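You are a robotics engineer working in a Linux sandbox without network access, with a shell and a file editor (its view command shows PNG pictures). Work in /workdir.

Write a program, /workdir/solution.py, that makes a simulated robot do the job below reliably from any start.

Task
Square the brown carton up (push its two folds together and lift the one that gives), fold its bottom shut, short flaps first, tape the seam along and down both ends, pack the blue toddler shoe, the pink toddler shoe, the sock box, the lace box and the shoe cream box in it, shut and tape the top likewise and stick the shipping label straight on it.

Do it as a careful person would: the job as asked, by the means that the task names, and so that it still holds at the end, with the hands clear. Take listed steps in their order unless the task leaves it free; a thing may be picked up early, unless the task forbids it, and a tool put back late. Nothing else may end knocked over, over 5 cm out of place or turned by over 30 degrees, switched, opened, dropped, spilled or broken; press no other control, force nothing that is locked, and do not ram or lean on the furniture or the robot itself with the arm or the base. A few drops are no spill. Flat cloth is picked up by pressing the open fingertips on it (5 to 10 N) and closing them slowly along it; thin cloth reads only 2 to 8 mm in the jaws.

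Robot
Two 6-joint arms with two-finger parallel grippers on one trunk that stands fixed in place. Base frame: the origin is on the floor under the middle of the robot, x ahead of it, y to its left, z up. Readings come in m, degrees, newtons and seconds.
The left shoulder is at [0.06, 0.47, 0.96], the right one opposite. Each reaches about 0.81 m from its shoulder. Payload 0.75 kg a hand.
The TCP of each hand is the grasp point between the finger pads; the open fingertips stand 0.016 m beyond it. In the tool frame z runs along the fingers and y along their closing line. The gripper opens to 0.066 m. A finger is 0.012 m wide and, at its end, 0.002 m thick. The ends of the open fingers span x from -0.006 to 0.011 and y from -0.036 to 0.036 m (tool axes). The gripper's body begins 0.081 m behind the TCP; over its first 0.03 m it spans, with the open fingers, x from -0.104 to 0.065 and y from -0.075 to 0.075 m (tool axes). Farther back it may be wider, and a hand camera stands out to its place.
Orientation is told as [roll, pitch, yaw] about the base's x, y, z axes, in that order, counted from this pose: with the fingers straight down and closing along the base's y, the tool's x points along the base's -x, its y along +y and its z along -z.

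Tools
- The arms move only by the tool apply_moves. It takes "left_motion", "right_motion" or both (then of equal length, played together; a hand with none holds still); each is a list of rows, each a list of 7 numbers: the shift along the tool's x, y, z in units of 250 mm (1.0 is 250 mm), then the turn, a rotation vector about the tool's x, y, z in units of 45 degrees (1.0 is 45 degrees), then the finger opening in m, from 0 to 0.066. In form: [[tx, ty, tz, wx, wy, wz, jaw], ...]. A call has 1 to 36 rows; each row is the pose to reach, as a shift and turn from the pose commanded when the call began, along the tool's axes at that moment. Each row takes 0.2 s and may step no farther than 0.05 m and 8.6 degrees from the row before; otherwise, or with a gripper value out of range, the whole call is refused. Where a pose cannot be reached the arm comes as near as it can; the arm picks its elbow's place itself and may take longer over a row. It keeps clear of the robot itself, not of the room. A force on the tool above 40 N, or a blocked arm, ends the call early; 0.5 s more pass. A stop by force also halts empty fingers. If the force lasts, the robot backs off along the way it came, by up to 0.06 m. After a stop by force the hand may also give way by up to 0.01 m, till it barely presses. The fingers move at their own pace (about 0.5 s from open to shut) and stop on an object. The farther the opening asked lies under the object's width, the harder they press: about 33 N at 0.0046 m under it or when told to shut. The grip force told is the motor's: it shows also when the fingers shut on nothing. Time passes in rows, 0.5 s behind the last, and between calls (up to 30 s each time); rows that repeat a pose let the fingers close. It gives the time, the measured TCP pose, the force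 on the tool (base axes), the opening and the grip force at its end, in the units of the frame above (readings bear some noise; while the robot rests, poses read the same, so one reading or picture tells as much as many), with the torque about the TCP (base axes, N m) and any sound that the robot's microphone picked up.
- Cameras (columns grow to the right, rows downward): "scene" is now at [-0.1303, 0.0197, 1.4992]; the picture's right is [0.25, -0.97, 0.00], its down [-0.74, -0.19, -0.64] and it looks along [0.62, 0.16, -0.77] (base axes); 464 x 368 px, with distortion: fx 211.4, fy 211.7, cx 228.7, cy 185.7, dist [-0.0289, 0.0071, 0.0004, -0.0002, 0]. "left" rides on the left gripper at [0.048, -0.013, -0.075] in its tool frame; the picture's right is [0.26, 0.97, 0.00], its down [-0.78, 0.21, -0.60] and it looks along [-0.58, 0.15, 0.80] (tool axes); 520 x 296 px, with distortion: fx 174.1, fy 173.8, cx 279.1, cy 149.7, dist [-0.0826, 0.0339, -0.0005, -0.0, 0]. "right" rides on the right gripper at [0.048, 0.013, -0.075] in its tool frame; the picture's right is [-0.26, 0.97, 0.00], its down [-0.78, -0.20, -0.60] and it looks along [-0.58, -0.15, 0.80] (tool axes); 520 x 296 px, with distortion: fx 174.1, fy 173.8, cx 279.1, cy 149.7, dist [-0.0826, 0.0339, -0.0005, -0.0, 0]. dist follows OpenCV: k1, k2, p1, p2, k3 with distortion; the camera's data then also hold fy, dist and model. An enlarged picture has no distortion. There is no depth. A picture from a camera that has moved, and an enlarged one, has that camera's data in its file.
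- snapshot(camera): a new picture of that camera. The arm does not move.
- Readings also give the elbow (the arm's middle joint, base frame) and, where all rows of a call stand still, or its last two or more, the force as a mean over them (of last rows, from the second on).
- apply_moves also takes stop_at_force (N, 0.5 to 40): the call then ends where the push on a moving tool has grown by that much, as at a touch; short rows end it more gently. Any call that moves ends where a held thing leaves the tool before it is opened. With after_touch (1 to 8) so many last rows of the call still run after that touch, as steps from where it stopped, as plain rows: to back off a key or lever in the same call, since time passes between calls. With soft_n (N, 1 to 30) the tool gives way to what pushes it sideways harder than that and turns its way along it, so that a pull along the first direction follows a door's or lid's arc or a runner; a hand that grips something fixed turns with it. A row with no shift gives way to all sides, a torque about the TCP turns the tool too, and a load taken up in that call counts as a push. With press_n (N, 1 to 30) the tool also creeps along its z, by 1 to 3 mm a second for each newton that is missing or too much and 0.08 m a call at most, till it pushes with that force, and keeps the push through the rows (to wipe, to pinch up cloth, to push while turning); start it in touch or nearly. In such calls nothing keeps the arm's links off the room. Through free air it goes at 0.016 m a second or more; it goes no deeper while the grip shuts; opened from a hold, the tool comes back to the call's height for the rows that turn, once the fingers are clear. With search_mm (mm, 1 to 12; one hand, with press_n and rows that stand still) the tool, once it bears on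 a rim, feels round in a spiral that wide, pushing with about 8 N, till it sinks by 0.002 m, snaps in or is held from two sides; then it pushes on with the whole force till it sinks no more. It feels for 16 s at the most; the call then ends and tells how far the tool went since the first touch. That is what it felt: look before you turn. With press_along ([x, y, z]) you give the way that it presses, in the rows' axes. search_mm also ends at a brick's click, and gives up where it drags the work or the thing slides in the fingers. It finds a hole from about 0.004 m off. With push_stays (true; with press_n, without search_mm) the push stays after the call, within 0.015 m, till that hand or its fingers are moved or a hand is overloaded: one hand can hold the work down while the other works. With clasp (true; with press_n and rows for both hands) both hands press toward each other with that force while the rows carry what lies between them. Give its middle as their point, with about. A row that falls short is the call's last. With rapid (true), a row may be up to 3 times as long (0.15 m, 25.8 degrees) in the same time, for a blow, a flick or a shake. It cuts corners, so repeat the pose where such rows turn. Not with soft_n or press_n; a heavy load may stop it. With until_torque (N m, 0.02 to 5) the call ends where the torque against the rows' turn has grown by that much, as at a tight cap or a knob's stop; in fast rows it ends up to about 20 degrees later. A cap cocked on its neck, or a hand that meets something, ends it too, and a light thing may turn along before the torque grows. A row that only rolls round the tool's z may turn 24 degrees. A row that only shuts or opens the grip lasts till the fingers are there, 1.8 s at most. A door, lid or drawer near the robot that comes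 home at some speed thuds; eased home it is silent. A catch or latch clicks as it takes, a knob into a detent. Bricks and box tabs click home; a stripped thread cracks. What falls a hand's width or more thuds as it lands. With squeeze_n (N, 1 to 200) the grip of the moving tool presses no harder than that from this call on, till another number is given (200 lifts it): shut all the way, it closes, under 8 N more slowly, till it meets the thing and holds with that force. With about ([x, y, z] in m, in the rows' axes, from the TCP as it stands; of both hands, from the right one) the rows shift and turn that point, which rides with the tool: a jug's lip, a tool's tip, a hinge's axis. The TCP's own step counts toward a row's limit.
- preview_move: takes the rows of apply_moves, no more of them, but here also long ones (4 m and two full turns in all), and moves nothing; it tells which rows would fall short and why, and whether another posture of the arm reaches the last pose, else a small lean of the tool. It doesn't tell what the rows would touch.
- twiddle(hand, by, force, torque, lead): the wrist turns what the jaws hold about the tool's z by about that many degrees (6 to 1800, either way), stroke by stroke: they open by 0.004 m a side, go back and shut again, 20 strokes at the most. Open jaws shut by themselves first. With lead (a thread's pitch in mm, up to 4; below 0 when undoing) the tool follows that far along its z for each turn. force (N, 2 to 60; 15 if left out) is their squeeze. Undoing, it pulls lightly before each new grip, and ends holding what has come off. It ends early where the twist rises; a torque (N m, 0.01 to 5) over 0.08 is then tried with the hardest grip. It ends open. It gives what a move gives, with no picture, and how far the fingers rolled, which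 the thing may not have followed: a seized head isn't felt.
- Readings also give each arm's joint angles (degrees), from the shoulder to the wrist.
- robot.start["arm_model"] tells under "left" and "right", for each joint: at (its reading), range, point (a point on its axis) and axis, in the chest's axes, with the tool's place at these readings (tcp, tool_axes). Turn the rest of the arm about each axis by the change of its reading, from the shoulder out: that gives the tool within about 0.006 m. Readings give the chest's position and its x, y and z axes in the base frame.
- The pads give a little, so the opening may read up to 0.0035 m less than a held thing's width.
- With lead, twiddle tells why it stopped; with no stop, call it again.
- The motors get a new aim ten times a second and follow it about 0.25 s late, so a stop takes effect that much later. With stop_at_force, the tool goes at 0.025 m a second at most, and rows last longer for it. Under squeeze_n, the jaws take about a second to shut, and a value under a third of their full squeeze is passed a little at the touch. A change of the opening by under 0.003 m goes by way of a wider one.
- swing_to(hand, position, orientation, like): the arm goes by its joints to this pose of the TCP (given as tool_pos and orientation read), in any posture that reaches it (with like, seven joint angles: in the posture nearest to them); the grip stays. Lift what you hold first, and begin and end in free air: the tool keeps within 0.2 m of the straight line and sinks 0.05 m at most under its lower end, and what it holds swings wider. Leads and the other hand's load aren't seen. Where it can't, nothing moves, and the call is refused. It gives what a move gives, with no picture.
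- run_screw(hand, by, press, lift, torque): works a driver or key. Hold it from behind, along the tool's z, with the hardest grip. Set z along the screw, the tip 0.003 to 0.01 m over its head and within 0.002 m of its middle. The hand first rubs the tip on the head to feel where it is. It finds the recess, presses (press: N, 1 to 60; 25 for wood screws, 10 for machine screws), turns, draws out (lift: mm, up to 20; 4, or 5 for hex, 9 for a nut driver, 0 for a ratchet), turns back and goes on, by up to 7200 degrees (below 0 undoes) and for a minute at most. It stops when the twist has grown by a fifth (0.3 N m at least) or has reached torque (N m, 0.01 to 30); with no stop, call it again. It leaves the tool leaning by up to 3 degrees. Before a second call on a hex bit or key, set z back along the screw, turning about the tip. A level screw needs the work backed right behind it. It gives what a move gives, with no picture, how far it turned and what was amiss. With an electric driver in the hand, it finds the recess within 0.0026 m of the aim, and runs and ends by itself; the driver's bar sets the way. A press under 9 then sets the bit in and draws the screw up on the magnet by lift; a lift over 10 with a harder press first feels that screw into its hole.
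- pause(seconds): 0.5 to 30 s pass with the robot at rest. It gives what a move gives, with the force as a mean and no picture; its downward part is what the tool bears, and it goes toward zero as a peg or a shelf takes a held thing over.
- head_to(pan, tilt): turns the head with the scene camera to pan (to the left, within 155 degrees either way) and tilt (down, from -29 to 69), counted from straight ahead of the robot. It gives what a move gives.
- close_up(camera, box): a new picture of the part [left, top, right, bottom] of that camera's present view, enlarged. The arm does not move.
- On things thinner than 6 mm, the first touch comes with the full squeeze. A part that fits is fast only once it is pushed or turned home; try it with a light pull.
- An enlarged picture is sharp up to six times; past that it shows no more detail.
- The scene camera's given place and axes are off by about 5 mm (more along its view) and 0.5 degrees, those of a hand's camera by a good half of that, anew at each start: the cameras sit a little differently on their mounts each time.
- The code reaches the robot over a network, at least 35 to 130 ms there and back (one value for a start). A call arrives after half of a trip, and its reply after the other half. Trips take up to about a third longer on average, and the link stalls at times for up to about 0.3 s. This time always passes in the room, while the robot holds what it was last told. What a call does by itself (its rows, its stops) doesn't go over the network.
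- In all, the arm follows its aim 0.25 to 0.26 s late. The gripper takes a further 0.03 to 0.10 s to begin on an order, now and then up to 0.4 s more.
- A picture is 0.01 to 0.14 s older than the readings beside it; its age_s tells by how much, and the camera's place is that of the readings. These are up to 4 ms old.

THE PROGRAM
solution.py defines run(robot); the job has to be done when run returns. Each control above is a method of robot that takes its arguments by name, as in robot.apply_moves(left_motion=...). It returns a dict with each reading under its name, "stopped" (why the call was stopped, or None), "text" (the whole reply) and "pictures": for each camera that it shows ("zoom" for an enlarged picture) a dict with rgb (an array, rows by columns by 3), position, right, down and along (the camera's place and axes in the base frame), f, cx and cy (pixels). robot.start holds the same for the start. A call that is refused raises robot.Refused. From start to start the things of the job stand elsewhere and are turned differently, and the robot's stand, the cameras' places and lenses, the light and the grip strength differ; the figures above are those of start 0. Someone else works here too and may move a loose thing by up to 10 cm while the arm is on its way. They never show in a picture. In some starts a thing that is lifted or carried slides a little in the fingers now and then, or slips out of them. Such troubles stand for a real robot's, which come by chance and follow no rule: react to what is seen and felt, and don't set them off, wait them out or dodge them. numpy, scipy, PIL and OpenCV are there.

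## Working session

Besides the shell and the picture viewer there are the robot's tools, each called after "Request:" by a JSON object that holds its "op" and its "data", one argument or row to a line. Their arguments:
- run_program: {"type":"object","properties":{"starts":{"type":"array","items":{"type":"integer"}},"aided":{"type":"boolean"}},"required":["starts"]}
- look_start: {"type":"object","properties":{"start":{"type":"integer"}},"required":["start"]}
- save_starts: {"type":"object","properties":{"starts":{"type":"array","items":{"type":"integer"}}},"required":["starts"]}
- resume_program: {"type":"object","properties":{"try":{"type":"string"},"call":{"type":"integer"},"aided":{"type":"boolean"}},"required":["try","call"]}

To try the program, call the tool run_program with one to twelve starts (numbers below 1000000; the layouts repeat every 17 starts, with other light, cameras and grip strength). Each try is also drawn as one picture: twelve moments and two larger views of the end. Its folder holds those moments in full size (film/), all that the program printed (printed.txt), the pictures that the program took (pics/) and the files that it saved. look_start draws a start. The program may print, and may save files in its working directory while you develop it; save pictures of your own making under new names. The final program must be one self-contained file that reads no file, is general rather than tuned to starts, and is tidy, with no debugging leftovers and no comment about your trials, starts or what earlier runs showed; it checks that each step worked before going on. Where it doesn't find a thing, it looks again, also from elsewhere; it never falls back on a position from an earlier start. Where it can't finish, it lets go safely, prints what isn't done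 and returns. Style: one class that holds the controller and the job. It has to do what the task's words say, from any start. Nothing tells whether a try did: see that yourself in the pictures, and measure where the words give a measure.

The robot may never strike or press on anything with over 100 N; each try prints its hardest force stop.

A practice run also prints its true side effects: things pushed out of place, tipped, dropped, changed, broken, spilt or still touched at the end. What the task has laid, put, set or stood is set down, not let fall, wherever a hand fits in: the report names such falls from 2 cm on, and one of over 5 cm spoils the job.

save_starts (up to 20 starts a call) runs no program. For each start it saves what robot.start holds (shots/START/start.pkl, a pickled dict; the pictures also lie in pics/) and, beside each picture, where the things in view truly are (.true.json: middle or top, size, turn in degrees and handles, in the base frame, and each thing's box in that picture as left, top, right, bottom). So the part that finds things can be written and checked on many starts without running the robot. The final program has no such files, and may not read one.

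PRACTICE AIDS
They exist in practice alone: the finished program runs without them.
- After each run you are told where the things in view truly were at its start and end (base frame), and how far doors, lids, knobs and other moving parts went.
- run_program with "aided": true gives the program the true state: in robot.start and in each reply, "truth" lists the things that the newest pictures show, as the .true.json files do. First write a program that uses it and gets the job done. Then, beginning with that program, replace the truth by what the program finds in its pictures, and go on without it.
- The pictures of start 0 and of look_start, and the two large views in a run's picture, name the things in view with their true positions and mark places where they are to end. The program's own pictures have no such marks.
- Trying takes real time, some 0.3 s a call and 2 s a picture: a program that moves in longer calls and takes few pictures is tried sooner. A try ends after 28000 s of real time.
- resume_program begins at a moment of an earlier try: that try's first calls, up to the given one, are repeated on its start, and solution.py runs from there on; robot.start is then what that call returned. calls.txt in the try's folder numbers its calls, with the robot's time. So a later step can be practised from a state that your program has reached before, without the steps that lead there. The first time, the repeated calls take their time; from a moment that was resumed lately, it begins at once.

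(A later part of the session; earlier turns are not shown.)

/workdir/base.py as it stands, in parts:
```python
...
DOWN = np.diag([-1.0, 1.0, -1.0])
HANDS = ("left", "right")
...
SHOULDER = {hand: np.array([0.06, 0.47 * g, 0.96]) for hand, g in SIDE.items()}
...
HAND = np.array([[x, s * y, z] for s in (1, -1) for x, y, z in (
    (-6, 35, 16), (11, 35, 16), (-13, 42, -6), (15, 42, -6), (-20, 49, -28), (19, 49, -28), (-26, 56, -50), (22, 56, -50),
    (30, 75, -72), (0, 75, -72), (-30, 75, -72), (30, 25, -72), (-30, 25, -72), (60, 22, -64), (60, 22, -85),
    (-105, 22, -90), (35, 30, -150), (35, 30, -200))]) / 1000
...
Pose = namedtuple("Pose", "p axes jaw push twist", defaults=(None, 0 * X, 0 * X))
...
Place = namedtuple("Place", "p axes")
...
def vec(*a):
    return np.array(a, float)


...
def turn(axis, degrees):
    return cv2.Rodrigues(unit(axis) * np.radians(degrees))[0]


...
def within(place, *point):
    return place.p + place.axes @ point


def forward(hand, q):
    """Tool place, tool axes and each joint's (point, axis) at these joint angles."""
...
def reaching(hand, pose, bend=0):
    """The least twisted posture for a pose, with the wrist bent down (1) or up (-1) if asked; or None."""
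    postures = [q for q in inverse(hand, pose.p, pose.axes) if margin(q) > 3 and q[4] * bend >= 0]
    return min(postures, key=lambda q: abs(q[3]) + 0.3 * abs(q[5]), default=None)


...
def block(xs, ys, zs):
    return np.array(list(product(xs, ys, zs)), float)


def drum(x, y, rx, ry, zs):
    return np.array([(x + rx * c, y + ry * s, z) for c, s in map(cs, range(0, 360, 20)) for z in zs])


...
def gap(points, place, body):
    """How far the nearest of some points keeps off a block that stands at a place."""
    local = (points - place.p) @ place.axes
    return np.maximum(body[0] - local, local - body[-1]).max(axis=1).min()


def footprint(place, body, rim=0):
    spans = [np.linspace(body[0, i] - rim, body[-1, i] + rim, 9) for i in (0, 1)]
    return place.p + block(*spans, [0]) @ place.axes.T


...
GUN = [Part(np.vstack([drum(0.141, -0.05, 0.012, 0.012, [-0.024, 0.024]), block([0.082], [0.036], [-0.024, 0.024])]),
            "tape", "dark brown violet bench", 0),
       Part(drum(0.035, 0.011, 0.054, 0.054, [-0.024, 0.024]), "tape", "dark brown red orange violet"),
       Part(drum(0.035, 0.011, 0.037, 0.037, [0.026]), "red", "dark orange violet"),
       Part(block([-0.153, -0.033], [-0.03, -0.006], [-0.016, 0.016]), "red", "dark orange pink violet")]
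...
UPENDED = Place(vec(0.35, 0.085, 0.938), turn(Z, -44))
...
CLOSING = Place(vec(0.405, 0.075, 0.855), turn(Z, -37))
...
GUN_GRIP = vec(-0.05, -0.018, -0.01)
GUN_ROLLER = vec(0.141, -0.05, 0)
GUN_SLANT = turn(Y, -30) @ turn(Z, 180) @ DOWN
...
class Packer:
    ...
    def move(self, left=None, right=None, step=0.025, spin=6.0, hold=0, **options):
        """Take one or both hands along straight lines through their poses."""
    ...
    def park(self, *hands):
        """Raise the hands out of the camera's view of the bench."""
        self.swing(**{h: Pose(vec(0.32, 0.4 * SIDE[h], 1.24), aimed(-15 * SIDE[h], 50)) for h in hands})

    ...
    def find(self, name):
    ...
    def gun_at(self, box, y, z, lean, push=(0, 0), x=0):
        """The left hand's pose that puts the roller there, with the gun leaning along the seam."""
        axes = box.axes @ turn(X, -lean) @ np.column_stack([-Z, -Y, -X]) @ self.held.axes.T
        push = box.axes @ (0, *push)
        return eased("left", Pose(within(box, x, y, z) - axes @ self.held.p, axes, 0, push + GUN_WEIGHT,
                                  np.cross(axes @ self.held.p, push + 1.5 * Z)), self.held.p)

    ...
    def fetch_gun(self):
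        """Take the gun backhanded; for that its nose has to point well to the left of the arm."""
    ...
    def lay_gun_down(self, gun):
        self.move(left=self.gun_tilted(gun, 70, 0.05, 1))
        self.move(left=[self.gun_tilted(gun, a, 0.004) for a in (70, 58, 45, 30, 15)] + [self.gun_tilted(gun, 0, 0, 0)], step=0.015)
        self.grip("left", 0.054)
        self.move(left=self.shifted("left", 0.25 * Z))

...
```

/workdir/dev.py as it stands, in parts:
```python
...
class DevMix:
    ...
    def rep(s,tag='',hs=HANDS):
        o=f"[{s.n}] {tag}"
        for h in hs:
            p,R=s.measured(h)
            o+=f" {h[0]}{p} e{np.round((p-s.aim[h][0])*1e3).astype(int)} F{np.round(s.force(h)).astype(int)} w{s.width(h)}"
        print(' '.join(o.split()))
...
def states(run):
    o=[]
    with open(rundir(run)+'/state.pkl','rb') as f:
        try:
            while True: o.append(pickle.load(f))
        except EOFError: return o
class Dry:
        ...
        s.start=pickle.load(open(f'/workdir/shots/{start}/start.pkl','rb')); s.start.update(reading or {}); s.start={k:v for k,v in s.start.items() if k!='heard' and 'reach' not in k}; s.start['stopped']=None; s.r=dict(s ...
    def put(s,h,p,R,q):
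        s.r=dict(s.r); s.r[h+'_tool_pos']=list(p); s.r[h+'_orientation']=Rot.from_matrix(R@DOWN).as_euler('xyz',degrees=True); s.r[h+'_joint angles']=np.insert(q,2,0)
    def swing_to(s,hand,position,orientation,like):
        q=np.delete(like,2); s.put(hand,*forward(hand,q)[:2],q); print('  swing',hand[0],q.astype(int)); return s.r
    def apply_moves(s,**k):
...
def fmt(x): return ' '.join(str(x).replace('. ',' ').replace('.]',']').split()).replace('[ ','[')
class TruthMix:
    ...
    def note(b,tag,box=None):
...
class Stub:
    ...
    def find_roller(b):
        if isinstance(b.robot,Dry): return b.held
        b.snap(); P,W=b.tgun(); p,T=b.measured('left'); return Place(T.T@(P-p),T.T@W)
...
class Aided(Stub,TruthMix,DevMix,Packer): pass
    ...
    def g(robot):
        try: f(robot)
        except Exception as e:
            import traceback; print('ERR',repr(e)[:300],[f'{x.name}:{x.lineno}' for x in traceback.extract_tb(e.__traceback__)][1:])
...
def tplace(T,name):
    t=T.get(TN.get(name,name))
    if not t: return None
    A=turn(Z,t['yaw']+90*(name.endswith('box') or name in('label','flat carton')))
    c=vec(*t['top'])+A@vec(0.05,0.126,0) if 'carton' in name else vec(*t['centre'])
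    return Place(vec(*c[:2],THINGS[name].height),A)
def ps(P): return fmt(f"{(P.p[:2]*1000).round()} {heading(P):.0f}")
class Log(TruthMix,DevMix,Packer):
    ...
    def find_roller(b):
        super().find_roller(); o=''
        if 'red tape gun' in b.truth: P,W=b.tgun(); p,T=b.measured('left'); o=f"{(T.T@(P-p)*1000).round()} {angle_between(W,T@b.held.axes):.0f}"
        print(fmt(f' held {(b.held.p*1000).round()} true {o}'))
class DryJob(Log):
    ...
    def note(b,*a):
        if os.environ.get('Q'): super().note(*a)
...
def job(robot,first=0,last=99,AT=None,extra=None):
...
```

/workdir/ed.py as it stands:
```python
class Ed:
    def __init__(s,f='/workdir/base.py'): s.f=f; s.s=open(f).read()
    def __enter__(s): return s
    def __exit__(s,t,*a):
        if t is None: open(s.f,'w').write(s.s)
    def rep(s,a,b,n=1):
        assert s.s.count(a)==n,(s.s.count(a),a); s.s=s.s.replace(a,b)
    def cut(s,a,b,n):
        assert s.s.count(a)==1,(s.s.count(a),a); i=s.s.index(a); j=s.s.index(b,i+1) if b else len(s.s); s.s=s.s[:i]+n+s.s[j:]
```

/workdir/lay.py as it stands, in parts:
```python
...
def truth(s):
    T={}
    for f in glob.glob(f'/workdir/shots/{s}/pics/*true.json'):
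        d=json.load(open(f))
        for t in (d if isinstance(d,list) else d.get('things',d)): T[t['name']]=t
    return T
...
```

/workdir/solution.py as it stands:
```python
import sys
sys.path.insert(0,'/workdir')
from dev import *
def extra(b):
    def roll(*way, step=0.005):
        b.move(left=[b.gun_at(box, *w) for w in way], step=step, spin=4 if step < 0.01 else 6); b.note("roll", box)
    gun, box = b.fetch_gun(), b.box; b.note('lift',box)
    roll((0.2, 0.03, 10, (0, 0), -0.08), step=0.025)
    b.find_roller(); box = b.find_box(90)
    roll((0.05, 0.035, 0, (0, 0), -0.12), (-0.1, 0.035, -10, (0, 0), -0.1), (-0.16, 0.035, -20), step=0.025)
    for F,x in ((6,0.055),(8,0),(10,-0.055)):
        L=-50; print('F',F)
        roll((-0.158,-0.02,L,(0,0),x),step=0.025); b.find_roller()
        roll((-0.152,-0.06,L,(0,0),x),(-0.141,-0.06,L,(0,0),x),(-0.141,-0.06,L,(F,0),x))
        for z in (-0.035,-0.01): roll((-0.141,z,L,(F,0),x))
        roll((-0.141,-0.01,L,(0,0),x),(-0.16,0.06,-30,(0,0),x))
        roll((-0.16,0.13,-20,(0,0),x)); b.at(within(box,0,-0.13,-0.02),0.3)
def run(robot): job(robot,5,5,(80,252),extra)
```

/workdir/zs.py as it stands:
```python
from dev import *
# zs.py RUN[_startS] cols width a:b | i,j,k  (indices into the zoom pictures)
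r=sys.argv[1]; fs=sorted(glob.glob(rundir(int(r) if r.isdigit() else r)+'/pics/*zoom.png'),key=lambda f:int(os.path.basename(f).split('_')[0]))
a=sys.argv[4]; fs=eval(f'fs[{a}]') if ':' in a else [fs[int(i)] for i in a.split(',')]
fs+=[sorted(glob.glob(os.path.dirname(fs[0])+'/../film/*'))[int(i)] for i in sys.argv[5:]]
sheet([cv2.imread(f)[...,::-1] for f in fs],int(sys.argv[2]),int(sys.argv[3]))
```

View /workdir/pics/a.png

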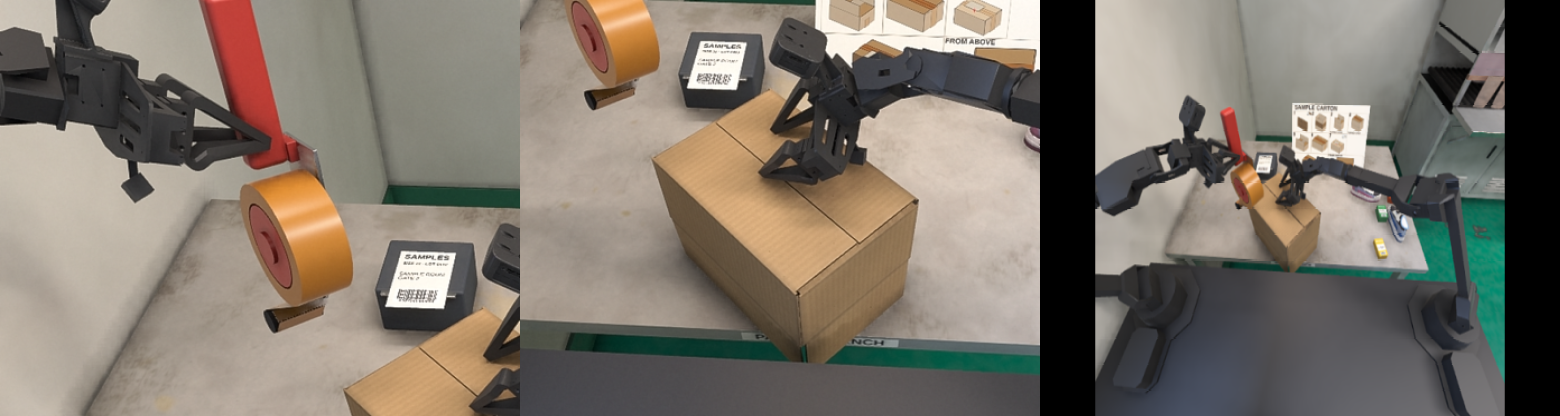

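```bash
cd /workdir; export OMP_NUM_THREADS=1; cat dryall.py; cat > /tmp/a.py <<'E'
import sys; sys.path.insert(0,'/workdir')
from dev import *
b=Packer.__new__(Packer); b.held=Place(GUN_SLANT.T @ (GUN_ROLLER - GUN_GRIP), GUN_SLANT.T)
cor=lambda q:0.47+0.3*np.sin(np.radians(-q[1]))*np.sin(np.radians(q[0]))
for box in (UPENDED,CLOSING):
  for x,z in ((-0.12,0.035),(-0.085,0.035),(-0.085,0.1),(-0.05,0.17),(0,0.01)):
    print(x,z,[ (round(cor(q),3),int(q[4])) for y,l in ((0.2,10),(0.12,5),(0.05,0),(-0.02,-5),(-0.1,-10)) for q in [reaching('left',b.gun_at(box,y,z,l,(0,0),x))]])
E
python /tmp/a.py | sed 's/np.float64//g'
```

```text
from dev import *
from lay import truth
import io,contextlib,traceback
cv2.setNumThreads(1)
def one(s):
    b=DryJob(Dry(s)); T=truth(s); v=loadview(f'/workdir/shots/{s}/pics/000_scene.png'); v=sorted_out(v,bench_colour(v)); g=search(v,THINGS['tape gun'],THINGS['tape gun'].area)
    g.p[0]=np.clip(g.p[0],0.44,0.5); T.setdefault('red tape gun',dict(centre=g.p,yaw=heading(g))); b.T=T
    v=View(None,vec(0.45,-0.2,2),np.column_stack([-Y,-X,-Z]),500,vec(232,187)); P=at_height(v,np.indices((464,374)).T,TABLE)
    b.room=v._replace(kinds=2*((P[...,1]>g.p[1]-0.96)&(P[...,0]>(0.26 if 12<=s<=15 else 0.225))))
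    o=io.StringIO()
    with contextlib.redirect_stdout(o):
        for i,(w,f,*a) in enumerate(b.steps()):
            try: f(*a)
            except Exception as e: print('ERR',w,e,[f'{x.name}:{x.lineno}' for x in traceback.extract_tb(e.__traceback__)][1:-1]); b.park(*HANDS); b.box=b.box or UPENDED
    t=o.getvalue().replace('[0] ','')
    if not os.environ.get('V'): t='\n'.join(l for l in t.split('\n') if 'ERR' in l)+f" moves {t.count(' to ')}"
    return f'{s}: '+t
if __name__=='__main__':
    from multiprocessing import Pool
    with Pool(2) as p: print('\n'.join(p.map(one,[int(a) for a in sys.argv[1:]] or range(17))))
-0.12 0.035 [((0.485), 50), ((0.554), 35), ((0.601), 36), ((0.579), 49), ((0.507), 62)]
-0.085 0.035 [((0.488), 46), ((0.54), 33), ((0.572), 33), ((0.551), 45), ((0.486), 58)]
-0.085 0.1 [((0.487), 55), ((0.536), 45), ((0.566), 45), ((0.546), 54), ((0.481), 66)]
-0.05 0.17 [((0.477), 65), ((0.506), 57), ((0.519), 57), ((0.495), 64), ((0.426), 74)]
0 0.01 [((0.475), 38), ((0.496), 26), ((0.503), 26), ((0.48), 36), ((0.424), 50)]
-0.12 0.035 [((0.488), 31), ((0.537), 15), ((0.554), 24), ((0.519), 40), ((0.448), 53)]
-0.085 0.035 [((0.485), 29), ((0.517), 14), ((0.525), 21), ((0.493), 36), ((0.427), 50)]
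-0.085 0.1 [((0.487), 37), ((0.524), 27), ((0.534), 31), ((0.504), 43), ((0.437), 56)]
-0.05 0.17 [((0.48), 46), ((0.502), 39), ((0.504), 42), ((0.473), 51), ((0.405), 63)]
0 0.01 [((0.462), 23), ((0.466), 10), ((0.456), 16), ((0.423), 30), ((0.366), 44)]
```

```bash
cd /workdir; export OMP_NUM_THREADS=1; cat > /tmp/e.py <<'E'
import sys; sys.path.insert(0,'/workdir')
from ed import Ed
with Ed() as e:
    e.rep('roll((0.05, 0.035, 0, (0, 0), -0.12), (-0.1, 0.035, -10, (0, 0), -0.1), (-0.16, 0.035, -20)','roll((0.08, 0.07, 0, (0, 0), -0.08), (-0.11, 0.07, -15, (0, 0), -0.08), (-0.17, 0.04, -30)')
with Ed('/workdir/solution.py') as e:
    e.rep('roll((0.05, 0.035, 0, (0, 0), -0.12), (-0.1, 0.035, -10, (0, 0), -0.1), (-0.16, 0.035, -20)','roll((0.08, 0.07, 0, (0, 0), -0.08), (-0.11, 0.07, -15, (0, 0), -0.08), (-0.17, 0.04, -30)')
    e.rep('job(robot,5,5,(80,252),extra)','job(robot,6,5,(83,287),extra)')
with Ed('/workdir/dev.py') as e:
    e.rep('''    def put(s,h,p,R,q):
''','''    ymax=0
    def put(s,h,p,R,q):
        if h=='left': s.ymax=max(s.ymax,0.5+0.3*np.sin(np.radians(-q[1]))*np.sin(np.radians(q[0])),(p+HAND@R.T)[:,1].max(),forward(h,q)[2][4][0][1]+0.04)
''')
with Ed('/workdir/dryall.py') as e:
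    e.rep('''b.box=b.box or UPENDED
''','''b.box=b.box or UPENDED
            if b.robot.ymax>g.p[1]+0.21: print('ERR wall',w,round(g.p[1]+0.235-b.robot.ymax,3))
            b.robot.ymax=0
''')
E
python /tmp/e.py; python dryall.py | grep ERR
```

```text
(no output)
```

Request:
{"op": "resume_program", "data": {
  "try": "083_start14",
  "call": 287,
  "aided": true
}}

```text
start 14: the program ran to its end; ended at 649 s after 67 calls; force stops 0; side effects: pk carton back bottom is still touched; pk carton front bottom is still touched; pk gun is still touched; picture: runs/084_start14/film.png
truly, at the start (base frame, m): blue toddler shoe middle [0.444, -0.457, 0.781], turned 1.0 degrees; brown carton inside top [0.405, 0.13, 0.828], turned -90.0 degrees; pink toddler shoe middle [0.594, -0.331, 0.781], turned -108.0 degrees; sock box middle [0.459, -0.301, 0.756], turned 68.0 degrees; lace box middle [0.327, -0.352, 0.752], turned -81.0 degrees; shoe cream box middle [0.485, -0.392, 0.757], turned -89.0 degrees; shipping label middle [0.685, 0.235, 0.815], turned -90.0 degrees; brown carton back bottom flap middle [0.356, -0.04, 0.752], turned to 0.0 degrees (shut 90.0, open 0.0); brown carton front bottom flap middle [0.356, 0.13, 0.742], turned to 0.0 degrees (shut 90.0, open 0.0); brown carton right wall middle [0.455, -0.08, 0.745], turned to 2.0 degrees (shut 90.0, open 0.0); brown carton right bottom flap middle [0.36, -0.08, 0.745], turned to -0.0 degrees (shut 90.0, open 0.0); brown carton left bottom flap middle [0.36, 0.17, 0.749], turned to 0.0 degrees (shut 90.0, open 0.0); brown carton back wall middle [0.455, -0.04, 0.752], turned to 178.0 degrees (shut 90.0, open 0.0); brown carton left wall middle [0.455, 0.17, 0.749], turned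 to 2.0 degrees (shut 90.0, open 0.0); brown carton back top flap middle [0.554, -0.04, 0.752], turned to 0.0 degrees (shut 90.0, open 0.0); brown carton front top flap middle [0.554, 0.13, 0.742], turned to 0.0 degrees (shut 90.0, open 0.0)
truly, at the end (base frame, m): brown carton middle [0.289, 0.156, 0.881], turned -135.0 degrees; blue toddler shoe middle [0.444, -0.457, 0.781], turned 1.0 degrees; brown carton inside top [0.35, 0.094, 0.931], turned -135.0 degrees; pink toddler shoe middle [0.594, -0.331, 0.781], turned -108.0 degrees; sock box middle [0.577, -0.49, 0.756], turned 170.0 degrees; lace box middle [0.327, -0.352, 0.752], turned -81.0 degrees; shoe cream box middle [0.485, -0.392, 0.757], turned -89.0 degrees; shipping label middle [0.685, 0.235, 0.815], turned -90.0 degrees; brown carton back bottom flap middle [0.38, 0.062, 0.937], turned to 90.3 degrees (shut 90.0, open 0.0); brown carton left bottom flap middle [0.408, 0.153, 0.933], turned to 90.0 degrees (shut 90.0, open 0.0); brown carton front bottom flap middle [0.32, 0.125, 0.937], turned to 90.3 degrees (shut 90.0, open 0.0); red tape gun middle [0.118, -0.058, 1.181], turned 70.0 degrees; brown carton back wall middle [0.41, 0.031, 0.881], turned to 90.8 degrees (shut 90.0, open 0.0); brown carton left wall middle [0.439, 0.183, 0.881], turned to 89.2 degrees (shut 90.0, open 0.0); brown carton right wall middle [0.26, 0.004, 0.881], turned to 89.2 degrees (shut 90.0, open 0.0); brown carton front top flap middle [0.29, 0.154, 0.783], turned to 2.1 degrees (shut 90.0, open 0.0)
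truly, parts that move: brown carton back bottom flap turns from 90 (shut) to 0 (open) degrees: 0 at the start, -1.5 to 90.3 on the way, 90.3 at the end; brown carton front bottom flap turns from 90 (shut) to 0 (open) degrees: 0 at the start, -1.5 to 90.3 on the way, 90.3 at the end; brown carton right wall turns from 90 (shut) to 0 (open) degrees: 2 at the start, 2 to 89.3 on the way, 89.2 at the end; brown carton right bottom flap turns from 90 (shut) to 0 (open) degrees: -0 at the start, -0.7 to 105.1 on the way, 90 at the end; brown carton left bottom flap turns from 90 (shut) to 0 (open) degrees: 0 at the start, -0.5 to 107 on the way, 90 at the end; brown carton back wall turns from 90 (shut) to 0 (open) degrees: 178 at the start, 90.7 to 178 on the way, 90.8 at the end; brown carton left wall turns from 90 (shut) to 0 (open) degrees: 2 at the start, 2 to 89.3 on the way, 89.2 at the end; brown carton back top flap turns from 90 (shut) to 0 (open) degrees: 0 at the start, -2.3 to 0.8 on the way, -1.9 at the end
END 354
```

```bash
cd /workdir; ./lg 84 | sed 's/box\[.*b[0-9]* L/L/'; python zs.py 84 1 900 -1
```

```text
084_start14
 glance [1 2] 1 [0.75 0.06]
[302] lift L e[-1 0 -2] F[-0 0 -6] w22 roller[-95 255 -132] lean-11 side14 inhand[172 44 84] M-0.11 w21.8
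[304] roll L e[-3 2 1] F[1 1 -4] w22 roller[-69 219 32] lean8 side1 inhand[161 48 95] M0.14 w21.8
held [160 38 99] true [160 48 95] 5
 box [345 92] -44 true [349 90] -43
[309] roll L e[-3 -4 10] F[-6 10 -8] w22 roller[-6 -169 50] lean-31 side1 inhand[164 43 98] M-0.16 w21.8
F 6
[311] roll L e[-4 -6 11] F[-7 10 -5] w22 roller[45 -159 -7] lean-50 side6 inhand[166 44 96] M-0.27 w21.8
held [162 44 94] true [166 44 96] 2
[315] roll L e[-1 -2 0] F[-5 2 -3] w22 roller[50 -141 -62] lean-49 side1 inhand[166 41 97] M-0.75 w21.8
[317] roll L e[4 1 -9] F[-0 -6 -7] w22 roller[49 -143 -51] lean-47 side-0 inhand[168 34 94] M-0.75 w22.1
[319] roll L e[5 3 -10] F[7 -15 -4] w22 roller[50 -141 -29] lean-47 side1 inhand[168 32 95] M-0.76 w22.3
[321] roll L e[-0 -5 -3] F[-0 -0 -6] w22 roller[51 -169 50] lean-26 side4 inhand[167 36 97] M-0.08 w22.1
[323] roll L e[-2 -7 -4] F[3 -5 -3] w22 roller[49 -168 123] lean-17 side8 inhand[166 42 95] M0.02 w21.8
F 8
[326] roll L e[-4 -2 5] F[-6 10 -5] w22 roller[-7 -159 -22] lean-48 side1 inhand[167 40 99] M-0.27 w21.8
held [163 42 94] true [167 40 98] 2
[330] roll L e[6 3 -7] F[3 -15 -5] w22 roller[-1 -142 -77] lean-47 side-1 inhand[168 31 96] M-0.89 w22.5
[332] roll L e[10 10 -11] F[1 -5 -8] w23 roller[-7 -142 -68] lean-43 side-3 inhand[174 15 91] M-0.89 w23.3
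!! 333 heard rip
[334] roll L e[10 12 -9] F[-1 -5 -8] w24 roller[-13 -143 -41] lean-42 side-4 inhand[176 14 85] M-0.84 w23.5
[336] roll L e[2 -4 -6] F[0 -1 -6] w22 roller[-3 -171 42] lean-26 side1 inhand[170 30 99] M-0.02 w22.3
!! 337 heard snap
[338] roll L e[0 -5 -7] F[-0 -1 -5] w22 roller[0 -172 116] lean-16 side5 inhand[165 33 101] M0.04 w22.1
F 10
[341] roll L e[3 -2 0] F[-3 8 -4] w22 roller[-41 -154 -28] lean-49 side6 inhand[163 42 114] M-0.20 w21.8
held [164 49 101] true [165 41 114] 5
[345] roll L e[9 15 -5] F[3 -12 -4] w23 roller[-58 -142 -88] lean-43 side-4 inhand[178 20 98] M-0.84 w22.9
[347] roll L e[10 19 -11] F[1 -5 -8] w23 roller[-74 -143 -68] lean-42 side-8 inhand[184 17 84] M-0.82 w22.9
[349] roll L e[12 20 -10] F[0 -5 -8] w23 roller[-77 -144 -41] lean-42 side-10 inhand[186 15 79] M-0.66 w22.9
[351] roll L e[-1 -1 -9] F[1 -2 -6] w22 roller[-82 -190 36] lean-22 side-8 inhand[184 21 79] M-0.06 w22.5
[353] roll L e[-4 -4 -2] F[-5 7 -10] w22 roller[-87 -195 117] lean-12 side-7 inhand[185 23 75] M0.01 w22.3
```

View /workdir/pics/a.png

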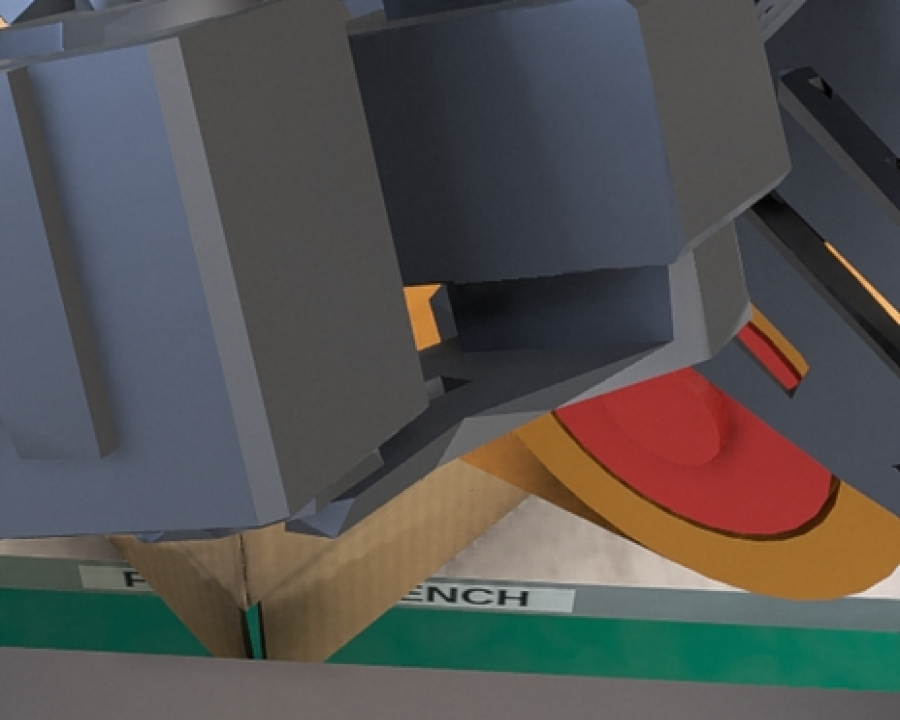

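```bash
cd /workdir; export OMP_NUM_THREADS=1; cat > /tmp/a.py <<'E'
import sys; sys.path.insert(0,'/workdir')
from dev import *
from lay import truth
L=[tplace(truth(s),'label') for s in range(17)]
print([(s,ps(l)) for s,l in enumerate(L) if l.p[0]<0.69])
b=Packer.__new__(Packer); b.held=Place(GUN_SLANT.T @ (GUN_ROLLER - GUN_GRIP), GUN_SLANT.T)
G=np.vstack([p.corners for p in GUN]+[drum(0.1,-0.04,0.005,0.005,[-.028,.028])])-GUN_ROLLER
def ev(box,y,z,lean):
    W=box.axes@turn(X,-lean)@np.column_stack([-Z,-Y,-X]); T=W@b.held.axes.T; r=within(box,0,y,z); p=r-T@b.held.p
    w=p-0.2*T[:,2]; d=np.linalg.norm(w-SHOULDER['left']); g=r+G@W.T; h=p+HAND@T.T
    dk=lambda P:np.maximum(P[:,0]-0.178,P[:,2]-0.835).min()
    q=reaching('left',Pose(p,T))
    lab=min(gap(np.vstack([g,h,footprint(box,block([-.09,.09],[-.13,.13],[0]))-0.05*Z]),l,B) for l in L for B in (block([-0.057,0.057],[-.038,.038],[-0.002,0]),block([-0.04,0.085],[-.06,.06],[-0.075,0])))
    return d,dk(g),dk(h),g[:,2].min()-0.74,lab,q
for top in (0.938,0.855):
  for cx,cy,az in ((0.35,0.085,46),(0.38,0.1,50),(0.405,0.1,53),(0.39,0.13,58),(0.37,0.14,62),(0.35,0.15,66),(0.43,0.08,46),(0.45,0.06,40)):
    box=Place(vec(cx,cy,top),turn(Z,az-90)); o=f'{top} {cx} {cy} {az}'
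    for y,l in ((-0.141,-62),(0.141,72)):
        e=ev(box,y,-0.045,l); o+=f' | {(np.array(e[:5])*1000).round()} {None if e[5] is None else e[5][3:].round()}'
    o+=f" q5min {min(reaching('left',b.gun_at(box,y,0.012,l))[4] for y,l in ((-.08,0),(-.04,10),(0,20),(.04,32),(.08,45),(.11,52))):.0f}"
    print(fmt(o))
E
python /tmp/a.py
```

```text
[(1, '[605 219] 0'), (2, '[671 300] 37'), (4, '[583 336] -12'), (5, '[608 234] 1'), (7, '[653 347] -31'), (9, '[654 247] 20'), (10, '[585 335] 0'), (14, '[685 235] 0')]
0.938 0.35 0.085 46 | [582 -0 58 95 73] [-78 82 36] | [460 244 299 141 73] [91 73 -49] q5min 24
0.938 0.38 0.1 50 | [587 4 58 95 73] [-78 82 34] | [463 267 301 141 66] [91 72 -49] q5min 24
0.938 0.405 0.1 53 | [604 25 58 95 73] None | [466 285 305 141 66] [92 71 -48] q5min 24
0.938 0.39 0.13 58 | [606 28 58 95 73] None | [421 260 255 141 66] [93 72 -54] q5min 22
0.938 0.37 0.14 62 | [620 26 58 95 73] None | [377 231 206 141 66] [95 72 -59] q5min 23
0.938 0.35 0.15 66 | [633 25 58 95 73] None | [333 203 165 141 73] [96 73 -64] q5min 22
0.938 0.43 0.08 46 | [576 25 58 95 73] [-80 74 36] | [539 324 379 141 66] [87 72 -36] q5min 27
0.938 0.45 0.06 40 | [553 25 58 95 73] [-83 67 41] | [600 355 439 141 66] [82 76 -16] q5min 29
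0.855 0.35 0.085 46 | [582 -58 -25 12 59] [-79 80 44] | [457 244 299 58 16] [94 74 -60] q5min 11
0.855 0.38 0.1 50 | [587 -20 -25 12 32] None | [461 267 301 58 16] [94 73 -60] q5min 11
0.855 0.405 0.1 53 | [604 17 -25 12 10] None | [464 285 305 58 10] [96 71 -59] q5min 10
0.855 0.39 0.13 58 | [606 24 -25 12 13] None | [419 260 255 58 13] [-83 -73 114] q5min 6
0.855 0.37 0.14 62 | [620 22 -25 12 38] None | [374 231 206 58 32] [-81 -74 107] q5min 7
0.855 0.35 0.15 66 | [633 21 -25 12 57] None | [330 203 157 58 50] [-80 -75 101] q5min -53
0.855 0.43 0.08 46 | [576 15 -25 12 17] [-82 73 44] | [537 324 379 58 8] [90 72 -46] q5min 12
0.855 0.45 0.06 40 | [553 14 -25 12 15] [-87 66 50] | [599 355 439 58 4] None q5min 15
```

```bash
cd /workdir; cat > solution.py <<'E'
import sys
sys.path.insert(0,'/workdir')
from dev import *
def extra(b):
    def roll(*way, step=0.005):
        b.move(left=[b.gun_at(box, *w) for w in way], step=step, spin=4 if step < 0.01 else 6)
    box=b.box; L=-50
    roll((-0.158,-0.02,L),step=0.025); b.find_roller()
    for F in (1,2,3,4,5,6,7):
        roll((-0.152,-0.05,L),(-0.141,-0.05,L),(-0.141,-0.05,L,(F,0)))
        roll((-0.141,-0.005,L,(F,0))); h=b.reading.get('heard'); b.note(f'F{F}',box)
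        if h: break
        roll((-0.152,-0.01,L))
    for w in ((-0.141,0.008,L,(F,0)),(-0.136,0.014,-45,(F/2,-1)),(-0.125,0.014,-35,(2,-3)),(-0.11,0.0125,-25,(1,-5)),(-0.098,0.0125,-20,(1,-6))):
        roll(w); b.note('up',box)
def run(robot): job(robot,6,5,(84,309),extra)
E
```

```text
(no output)
```

Request:
{"op": "resume_program", "data": {
  "try": "084_start14",
  "call": 309,
  "aided": true
}}

```text
start 14: the program ran to its end; ended at 629 s after 34 calls; force stops 0; side effects: pk carton back bottom is still touched; pk carton front bottom is still touched; pk gun is still touched; picture: runs/085_start14/film.png
truly, at the start (base frame, m): blue toddler shoe middle [0.444, -0.457, 0.781], turned 1.0 degrees; brown carton inside top [0.405, 0.13, 0.828], turned -90.0 degrees; pink toddler shoe middle [0.594, -0.331, 0.781], turned -108.0 degrees; sock box middle [0.459, -0.301, 0.756], turned 68.0 degrees; lace box middle [0.327, -0.352, 0.752], turned -81.0 degrees; shoe cream box middle [0.485, -0.392, 0.757], turned -89.0 degrees; shipping label middle [0.685, 0.235, 0.815], turned -90.0 degrees; brown carton back bottom flap middle [0.356, -0.04, 0.752], turned to 0.0 degrees (shut 90.0, open 0.0); brown carton front bottom flap middle [0.356, 0.13, 0.742], turned to 0.0 degrees (shut 90.0, open 0.0); brown carton right wall middle [0.455, -0.08, 0.745], turned to 2.0 degrees (shut 90.0, open 0.0); brown carton right bottom flap middle [0.36, -0.08, 0.745], turned to -0.0 degrees (shut 90.0, open 0.0); brown carton left bottom flap middle [0.36, 0.17, 0.749], turned to 0.0 degrees (shut 90.0, open 0.0); brown carton back wall middle [0.455, -0.04, 0.752], turned to 178.0 degrees (shut 90.0, open 0.0); brown carton left wall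 middle [0.455, 0.17, 0.749], turned to 2.0 degrees (shut 90.0, open 0.0); brown carton back top flap middle [0.554, -0.04, 0.752], turned to 0.0 degrees (shut 90.0, open 0.0); brown carton front top flap middle [0.554, 0.13, 0.742], turned to 0.0 degrees (shut 90.0, open 0.0)
truly, at the end (base frame, m): brown carton middle [0.287, 0.15, 0.881], turned -133.0 degrees; blue toddler shoe middle [0.444, -0.457, 0.781], turned 1.0 degrees; brown carton inside top [0.35, 0.091, 0.931], turned -133.0 degrees; pink toddler shoe middle [0.594, -0.331, 0.781], turned -108.0 degrees; sock box middle [0.577, -0.49, 0.756], turned 170.0 degrees; lace box middle [0.327, -0.352, 0.752], turned -81.0 degrees; shoe cream box middle [0.485, -0.392, 0.757], turned -89.0 degrees; shipping label middle [0.685, 0.235, 0.815], turned -90.0 degrees; brown carton back bottom flap middle [0.38, 0.059, 0.937], turned to 90.3 degrees (shut 90.0, open 0.0); brown carton left bottom flap middle [0.406, 0.151, 0.933], turned to 90.0 degrees (shut 90.0, open 0.0); brown carton front bottom flap middle [0.318, 0.12, 0.937], turned to 90.3 degrees (shut 90.0, open 0.0); red tape gun middle [0.193, -0.061, 1.051], turned 61.0 degrees; brown carton back wall middle [0.412, 0.029, 0.881], turned to 90.7 degrees (shut 90.0, open 0.0); brown carton right wall middle [0.262, -0.003, 0.881], turned to 89.3 degrees (shut 90.0, open 0.0); brown carton front top flap middle [0.288, 0.149, 0.783], turned to 2.3 degrees (shut 90.0, open 0.0); brown carton right top flap middle [0.262, -0.003, 0.787], turned to -0.0 degrees (shut 90.0, open 0.0)
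truly, parts that move: brown carton back bottom flap turns from 90 (shut) to 0 (open) degrees: 0 at the start, 0 to 90.3 on the way, 90.3 at the end; brown carton front bottom flap turns from 90 (shut) to 0 (open) degrees: 0 at the start, 0 to 90.3 on the way, 90.3 at the end; brown carton right wall turns from 90 (shut) to 0 (open) degrees: 2 at the start, 2 to 89.3 on the way, 89.3 at the end; brown carton right bottom flap turns from 90 (shut) to 0 (open) degrees: -0 at the start, -0 to 90 on the way, 90 at the end; brown carton left bottom flap turns from 90 (shut) to 0 (open) degrees: 0 at the start, 0 to 90 on the way, 90 at the end; brown carton back wall turns from 90 (shut) to 0 (open) degrees: 178 at the start, 90.7 to 178 on the way, 90.7 at the end; brown carton left wall turns from 90 (shut) to 0 (open) degrees: 2 at the start, 2 to 89.3 on the way, 89.3 at the end; brown carton back top flap turns from 90 (shut) to 0 (open) degrees: 0 at the start, 0 to 0 on the way, 0 at the end
END 343
```

```bash
cd /workdir; ./lg 85 | sed 's/box\[.*b[0-9]* L/L/'; ls runs/085*/film
```

```text
085_start14
held [162 45 104] true [166 43 109] 1
[317] F1 L e[0 -2 -5] F[-2 0 -7] w22 roller[-5 -141 -14] lean-49 side-1 inhand[167 43 107] M-0.35 w21.8
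[321] F2 L e[1 -1 4] F[-6 7 -6] w22 roller[-3 -142 -7] lean-49 side-1 inhand[167 41 107] M-0.41 w21.8
[325] F3 L e[2 -1 -6] F[-1 -3 -6] w22 roller[-3 -142 -19] lean-48 side-1 inhand[168 38 108] M-0.62 w21.8
[329] F4 L e[3 0 -5] F[-3 -1 -6] w22 roller[-4 -141 -19] lean-48 side-1 inhand[169 35 107] M-0.61 w21.8
!! 332 heard rip
[333] F5 L e[4 3 -3] F[-3 2 -6] w22 roller[-7 -143 -21] lean-46 side-2 inhand[171 30 104] M-0.68 w22.3
!! 334 heard rip
[335] up L e[5 3 -5] F[4 -11 -5] w22 roller[-6 -141 -9] lean-46 side-2 inhand[171 32 105] M-0.63 w22.3
[337] up L e[4 -1 -10] F[6 -13 -3] w22 roller[-6 -142 -7] lean-42 side-2 inhand[170 31 103] M-0.18 w22.3
[339] up L e[-2 -6 -10] F[6 -12 -2] w22 roller[-13 -142 -10] lean-30 side-2 inhand[171 30 103] M-0.30 w22.3
[341] up L e[-7 -15 -14] F[5 -9 -3] w22 roller[-19 -141 -13] lean-19 side-3 inhand[170 31 102] M-0.50 w22.3
[343] up L e[-8 -17 -14] F[5 -10 -2] w23 roller[7 -146 -18] lean-10 side1 inhand[156 18 124] M-0.63 w22.7
00_540s.png
01_540s.png
02_572s.png
03_572s.png
04_580s.png
05_580s.png
06_589s.png
07_589s.png
08_620s.png
09_620s.png
10_629s.png
11_629s.png
```

View /workdir/runs/085_start14/film.png

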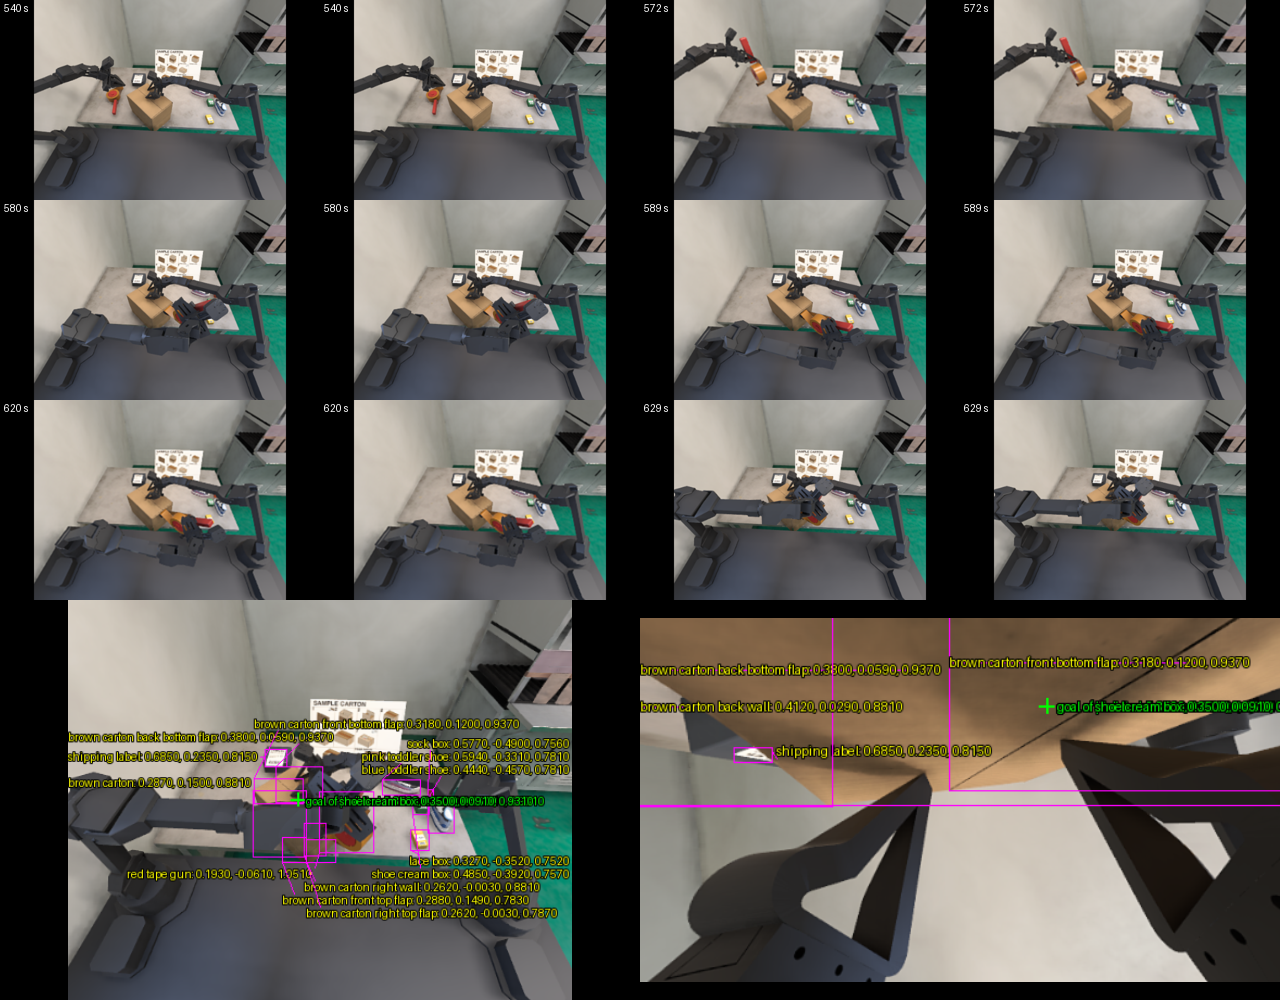

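```bash
cd /workdir; export OMP_NUM_THREADS=1; python -c "
from dev import *
for d in sorted(glob.glob('runs/074*')):
    S=states(d[5:]); print(d[14:],[round(np.median([r[h+'_finger_force'] for t,s,r in S if r[h+'_gripper_width']<0.002]),1) for h in HANDS],end='; ')
print([(r['left_gripper_width'],r['left_finger_force']) for t,s,r in states(84)[-14:]])" | sed 's/np.float64//g'
cat > solution.py <<'E'
import sys
sys.path.insert(0,'/workdir')
from dev import *
import base
def extra(b):
    def roll(*way, step=0.005):
        b.move(left=[b.gun_at(box, *w) for w in way], step=step, spin=4 if step < 0.01 else 6)
    box=b.box; L=-3
    for w,sl,Fs in ((0,30,(2,3,4,5,6,8)),(0,40,(8,)),(-0.01,30,(8,))):
        base.GUN_GRIP[2]=w; base.GUN_SLANT[:]=turn(Y, -sl) @ turn(Z, 180) @ DOWN
        gun=b.fetch_gun()
        roll((0.2, 0.03, 10, (0, 0), -0.08),(0.08, 0.07, 0, (0, 0), -0.08), (-0.11, 0.07, -15, (0, 0), -0.08),(-0.17,0.04,-10),(-0.16,-0.02,L),step=0.025); b.find_roller()
        for F in Fs:
            roll((-0.152,-0.06,L),(-0.141,-0.06,L),(-0.141,-0.06,L,(F,0)))
            roll((-0.141,-0.03,L,(F,0))); h=b.reading.get('heard'); b.note(f'F{F}',box)
            if h:
                roll((-0.141,-0.02,L,(8,0))); b.note('F8',box); break
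            roll((-0.152,-0.03,L))
        roll((-0.16,-0.02,L),(-0.19,0.04,-10),(-0.19,0.1,-10),(-0.11, 0.07, -15, (0, 0), -0.08),(0.08, 0.07, 0, (0, 0), -0.08),(0.2, 0.03, 10, (0, 0), -0.08),step=0.025)
        b.find_roller(); b.lay_gun_down(gun); b.park('left'); print('gun',ps(gun),ps(b.find('tape gun')))
def run(robot): job(robot,6,5,(83,287),extra)
E
```

```text
0 [(25.8), (25.8)]; 1 [(16.6), (16.5)]; 11 [(22.7), (22.7)]; 13 [(17.7), (18.0)]; 15 [(26.0), (22.5)]; 16 [(25.8), (25.8)]; 31 [(23.0), (25.7)]; 4 [(25.8), (25.8)]; 5 [(23.6), (22.9)]; 8 [(17.3), (17.2)]; [(0.0218, 28.4), (0.0218, 28.2), (0.0225, 27.8), (0.0233, 28.3), (0.0235, 28.1), (0.0223, 28.1), (0.0221, 28.2), (0.0218, 28.3), (0.0218, 28.6), (0.0229, 27.8), (0.0229, 28.5), (0.0229, 29.1), (0.0225, 28.0), (0.0223, 28.1)]
```

Request:
{"op": "resume_program", "data": {
  "try": "083_start14",
  "call": 287,
  "aided": true
}}

```text
start 14: the program ran to its end; ended at 620 s after 40 calls; force stops 0; side effects: pk carton back bottom is still touched; pk carton front bottom is still touched; pk gun is still touched; picture: runs/086_start14/film.png
truly, at the start (base frame, m): blue toddler shoe middle [0.444, -0.457, 0.781], turned 1.0 degrees; brown carton inside top [0.405, 0.13, 0.828], turned -90.0 degrees; pink toddler shoe middle [0.594, -0.331, 0.781], turned -108.0 degrees; sock box middle [0.459, -0.301, 0.756], turned 68.0 degrees; lace box middle [0.327, -0.352, 0.752], turned -81.0 degrees; shoe cream box middle [0.485, -0.392, 0.757], turned -89.0 degrees; shipping label middle [0.685, 0.235, 0.815], turned -90.0 degrees; brown carton back bottom flap middle [0.356, -0.04, 0.752], turned to 0.0 degrees (shut 90.0, open 0.0); brown carton front bottom flap middle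 [0.356, 0.13, 0.742], turned to 0.0 degrees (shut 90.0, open 0.0); brown carton right wall middle [0.455, -0.08, 0.745], turned to 2.0 degrees (shut 90.0, open 0.0); brown carton right bottom flap middle [0.36, -0.08, 0.745], turned to -0.0 degrees (shut 90.0, open 0.0); brown carton left bottom flap middle [0.36, 0.17, 0.749], turned to 0.0 degrees (shut 90.0, open 0.0); brown carton back wall middle [0.455, -0.04, 0.752], turned to 178.0 degrees (shut 90.0, open 0.0); brown carton left wall middle [0.455, 0.17, 0.749], turned to 2.0 degrees (shut 90.0, open 0.0); brown carton back top flap middle [0.554, -0.04, 0.752], turned to 0.0 degrees (shut 90.0, open 0.0); brown carton front top flap middle [0.554, 0.13, 0.742], turned to 0.0 degrees (shut 90.0, open 0.0)
truly, at the end (base frame, m): brown carton middle [0.288, 0.149, 0.881], turned -133.0 degrees; blue toddler shoe middle [0.444, -0.457, 0.781], turned 1.0 degrees; brown carton inside top [0.351, 0.089, 0.931], turned -133.0 degrees; pink toddler shoe middle [0.594, -0.331, 0.781], turned -108.0 degrees; sock box middle [0.577, -0.49, 0.756], turned 170.0 degrees; lace box middle [0.327, -0.352, 0.752], turned -81.0 degrees; shoe cream box middle [0.485, -0.392, 0.757], turned -89.0 degrees; shipping label middle [0.685, 0.235, 0.815], turned -90.0 degrees; brown carton back bottom flap middle [0.382, 0.058, 0.941], turned to 85.5 degrees (shut 90.0, open 0.0); brown carton left bottom flap middle [0.407, 0.15, 0.934], turned to 89.6 degrees (shut 90.0, open 0.0); brown carton front bottom flap middle [0.319, 0.119, 0.94], turned to 86.6 degrees (shut 90.0, open 0.0); brown carton back wall middle [0.413, 0.028, 0.881], turned to 90.7 degrees (shut 90.0, open 0.0); brown carton right bottom flap middle [0.293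, 0.027, 0.934], turned to 89.5 degrees (shut 90.0, open 0.0); brown carton left wall middle [0.437, 0.181, 0.881], turned to 89.3 degrees (shut 90.0, open 0.0); brown carton right wall middle [0.263, -0.004, 0.881], turned to 89.3 degrees (shut 90.0, open 0.0); red tape gun middle [0.31, 0.297, 0.774], turned -8.0 degrees
truly, parts that move: brown carton back bottom flap turns from 90 (shut) to 0 (open) degrees: 0 at the start, 0 to 90.3 on the way, 85.5 at the end; brown carton front bottom flap turns from 90 (shut) to 0 (open) degrees: 0 at the start, 0 to 90.3 on the way, 86.6 at the end; brown carton right wall turns from 90 (shut) to 0 (open) degrees: 2 at the start, 2 to 89.3 on the way, 89.3 at the end; brown carton right bottom flap turns from 90 (shut) to 0 (open) degrees: -0 at the start, -0 to 90 on the way, 89.5 at the end; brown carton left bottom flap turns from 90 (shut) to 0 (open) degrees: 0 at the start, 0 to 90 on the way, 89.6 at the end; brown carton back wall turns from 90 (shut) to 0 (open) degrees: 178 at the start, 90.7 to 178 on the way, 90.7 at the end; brown carton left wall turns from 90 (shut) to 0 (open) degrees: 2 at the start, 2 to 89.3 on the way, 89.3 at the end; brown carton back top flap turns from 90 (shut) to 0 (open) degrees: 0 at the start, 0 to 0 on the way, 0 at the end
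ERR RuntimeError('stopped in row 9 (left hand): the held thing left the tool; the commanded pose is now the measured one') ['extra:20', 'lay_gun_down:1054', 'move:503', 'demand:408'] 327
```

```bash
cd /workdir; ./lg 86 | sed 's/box\[.*b[0-9]* L/L/'
```

```text
086_start14
 glance [-1 2] 1 [0.75 0.05]
held [164 40 93] true [154 41 113] 15
[308] F2 L e[-2 -2 0] F[-0 -4 -6] w22 roller[-4 -141 -32] lean-3 side0 inhand[163 41 98] M-0.52 w21.8
[312] F3 L e[-1 1 -1] F[1 -3 -9] w22 roller[5 -143 -35] lean-1 side1 inhand[160 36 106] M-0.62 w21.8
[316] F4 L e[1 3 -0] F[1 -4 -8] w22 roller[4 -142 -36] lean-1 side1 inhand[163 33 104] M-0.72 w22.3
!! 317 heard rip
!! 318 heard snap
!! 319 heard rip
[320] F5 L e[2 6 -1] F[0 -5 -8] w22 roller[5 -142 -38] lean-0 side1 inhand[165 28 105] M-0.72 w22.5
!! 321 heard rip
[322] F8 L e[4 12 -1] F[0 -7 -7] w24 roller[5 -141 -30] lean2 side1 inhand[167 19 105] M-0.94 w23.5
!! 323 heard snap
held [157 45 111] true [161 47 108] 5
STOP 327 stopped in row 9 (left hand): the held thing left the tool; the commanded pose is now the 
ERR RuntimeError('stopped in row 9 (left hand): the held thing left the tool; the commanded pose is now the measured one') ['extra:20', 'lay_gun_down:1054', 'move:503', 'demand:408']
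```

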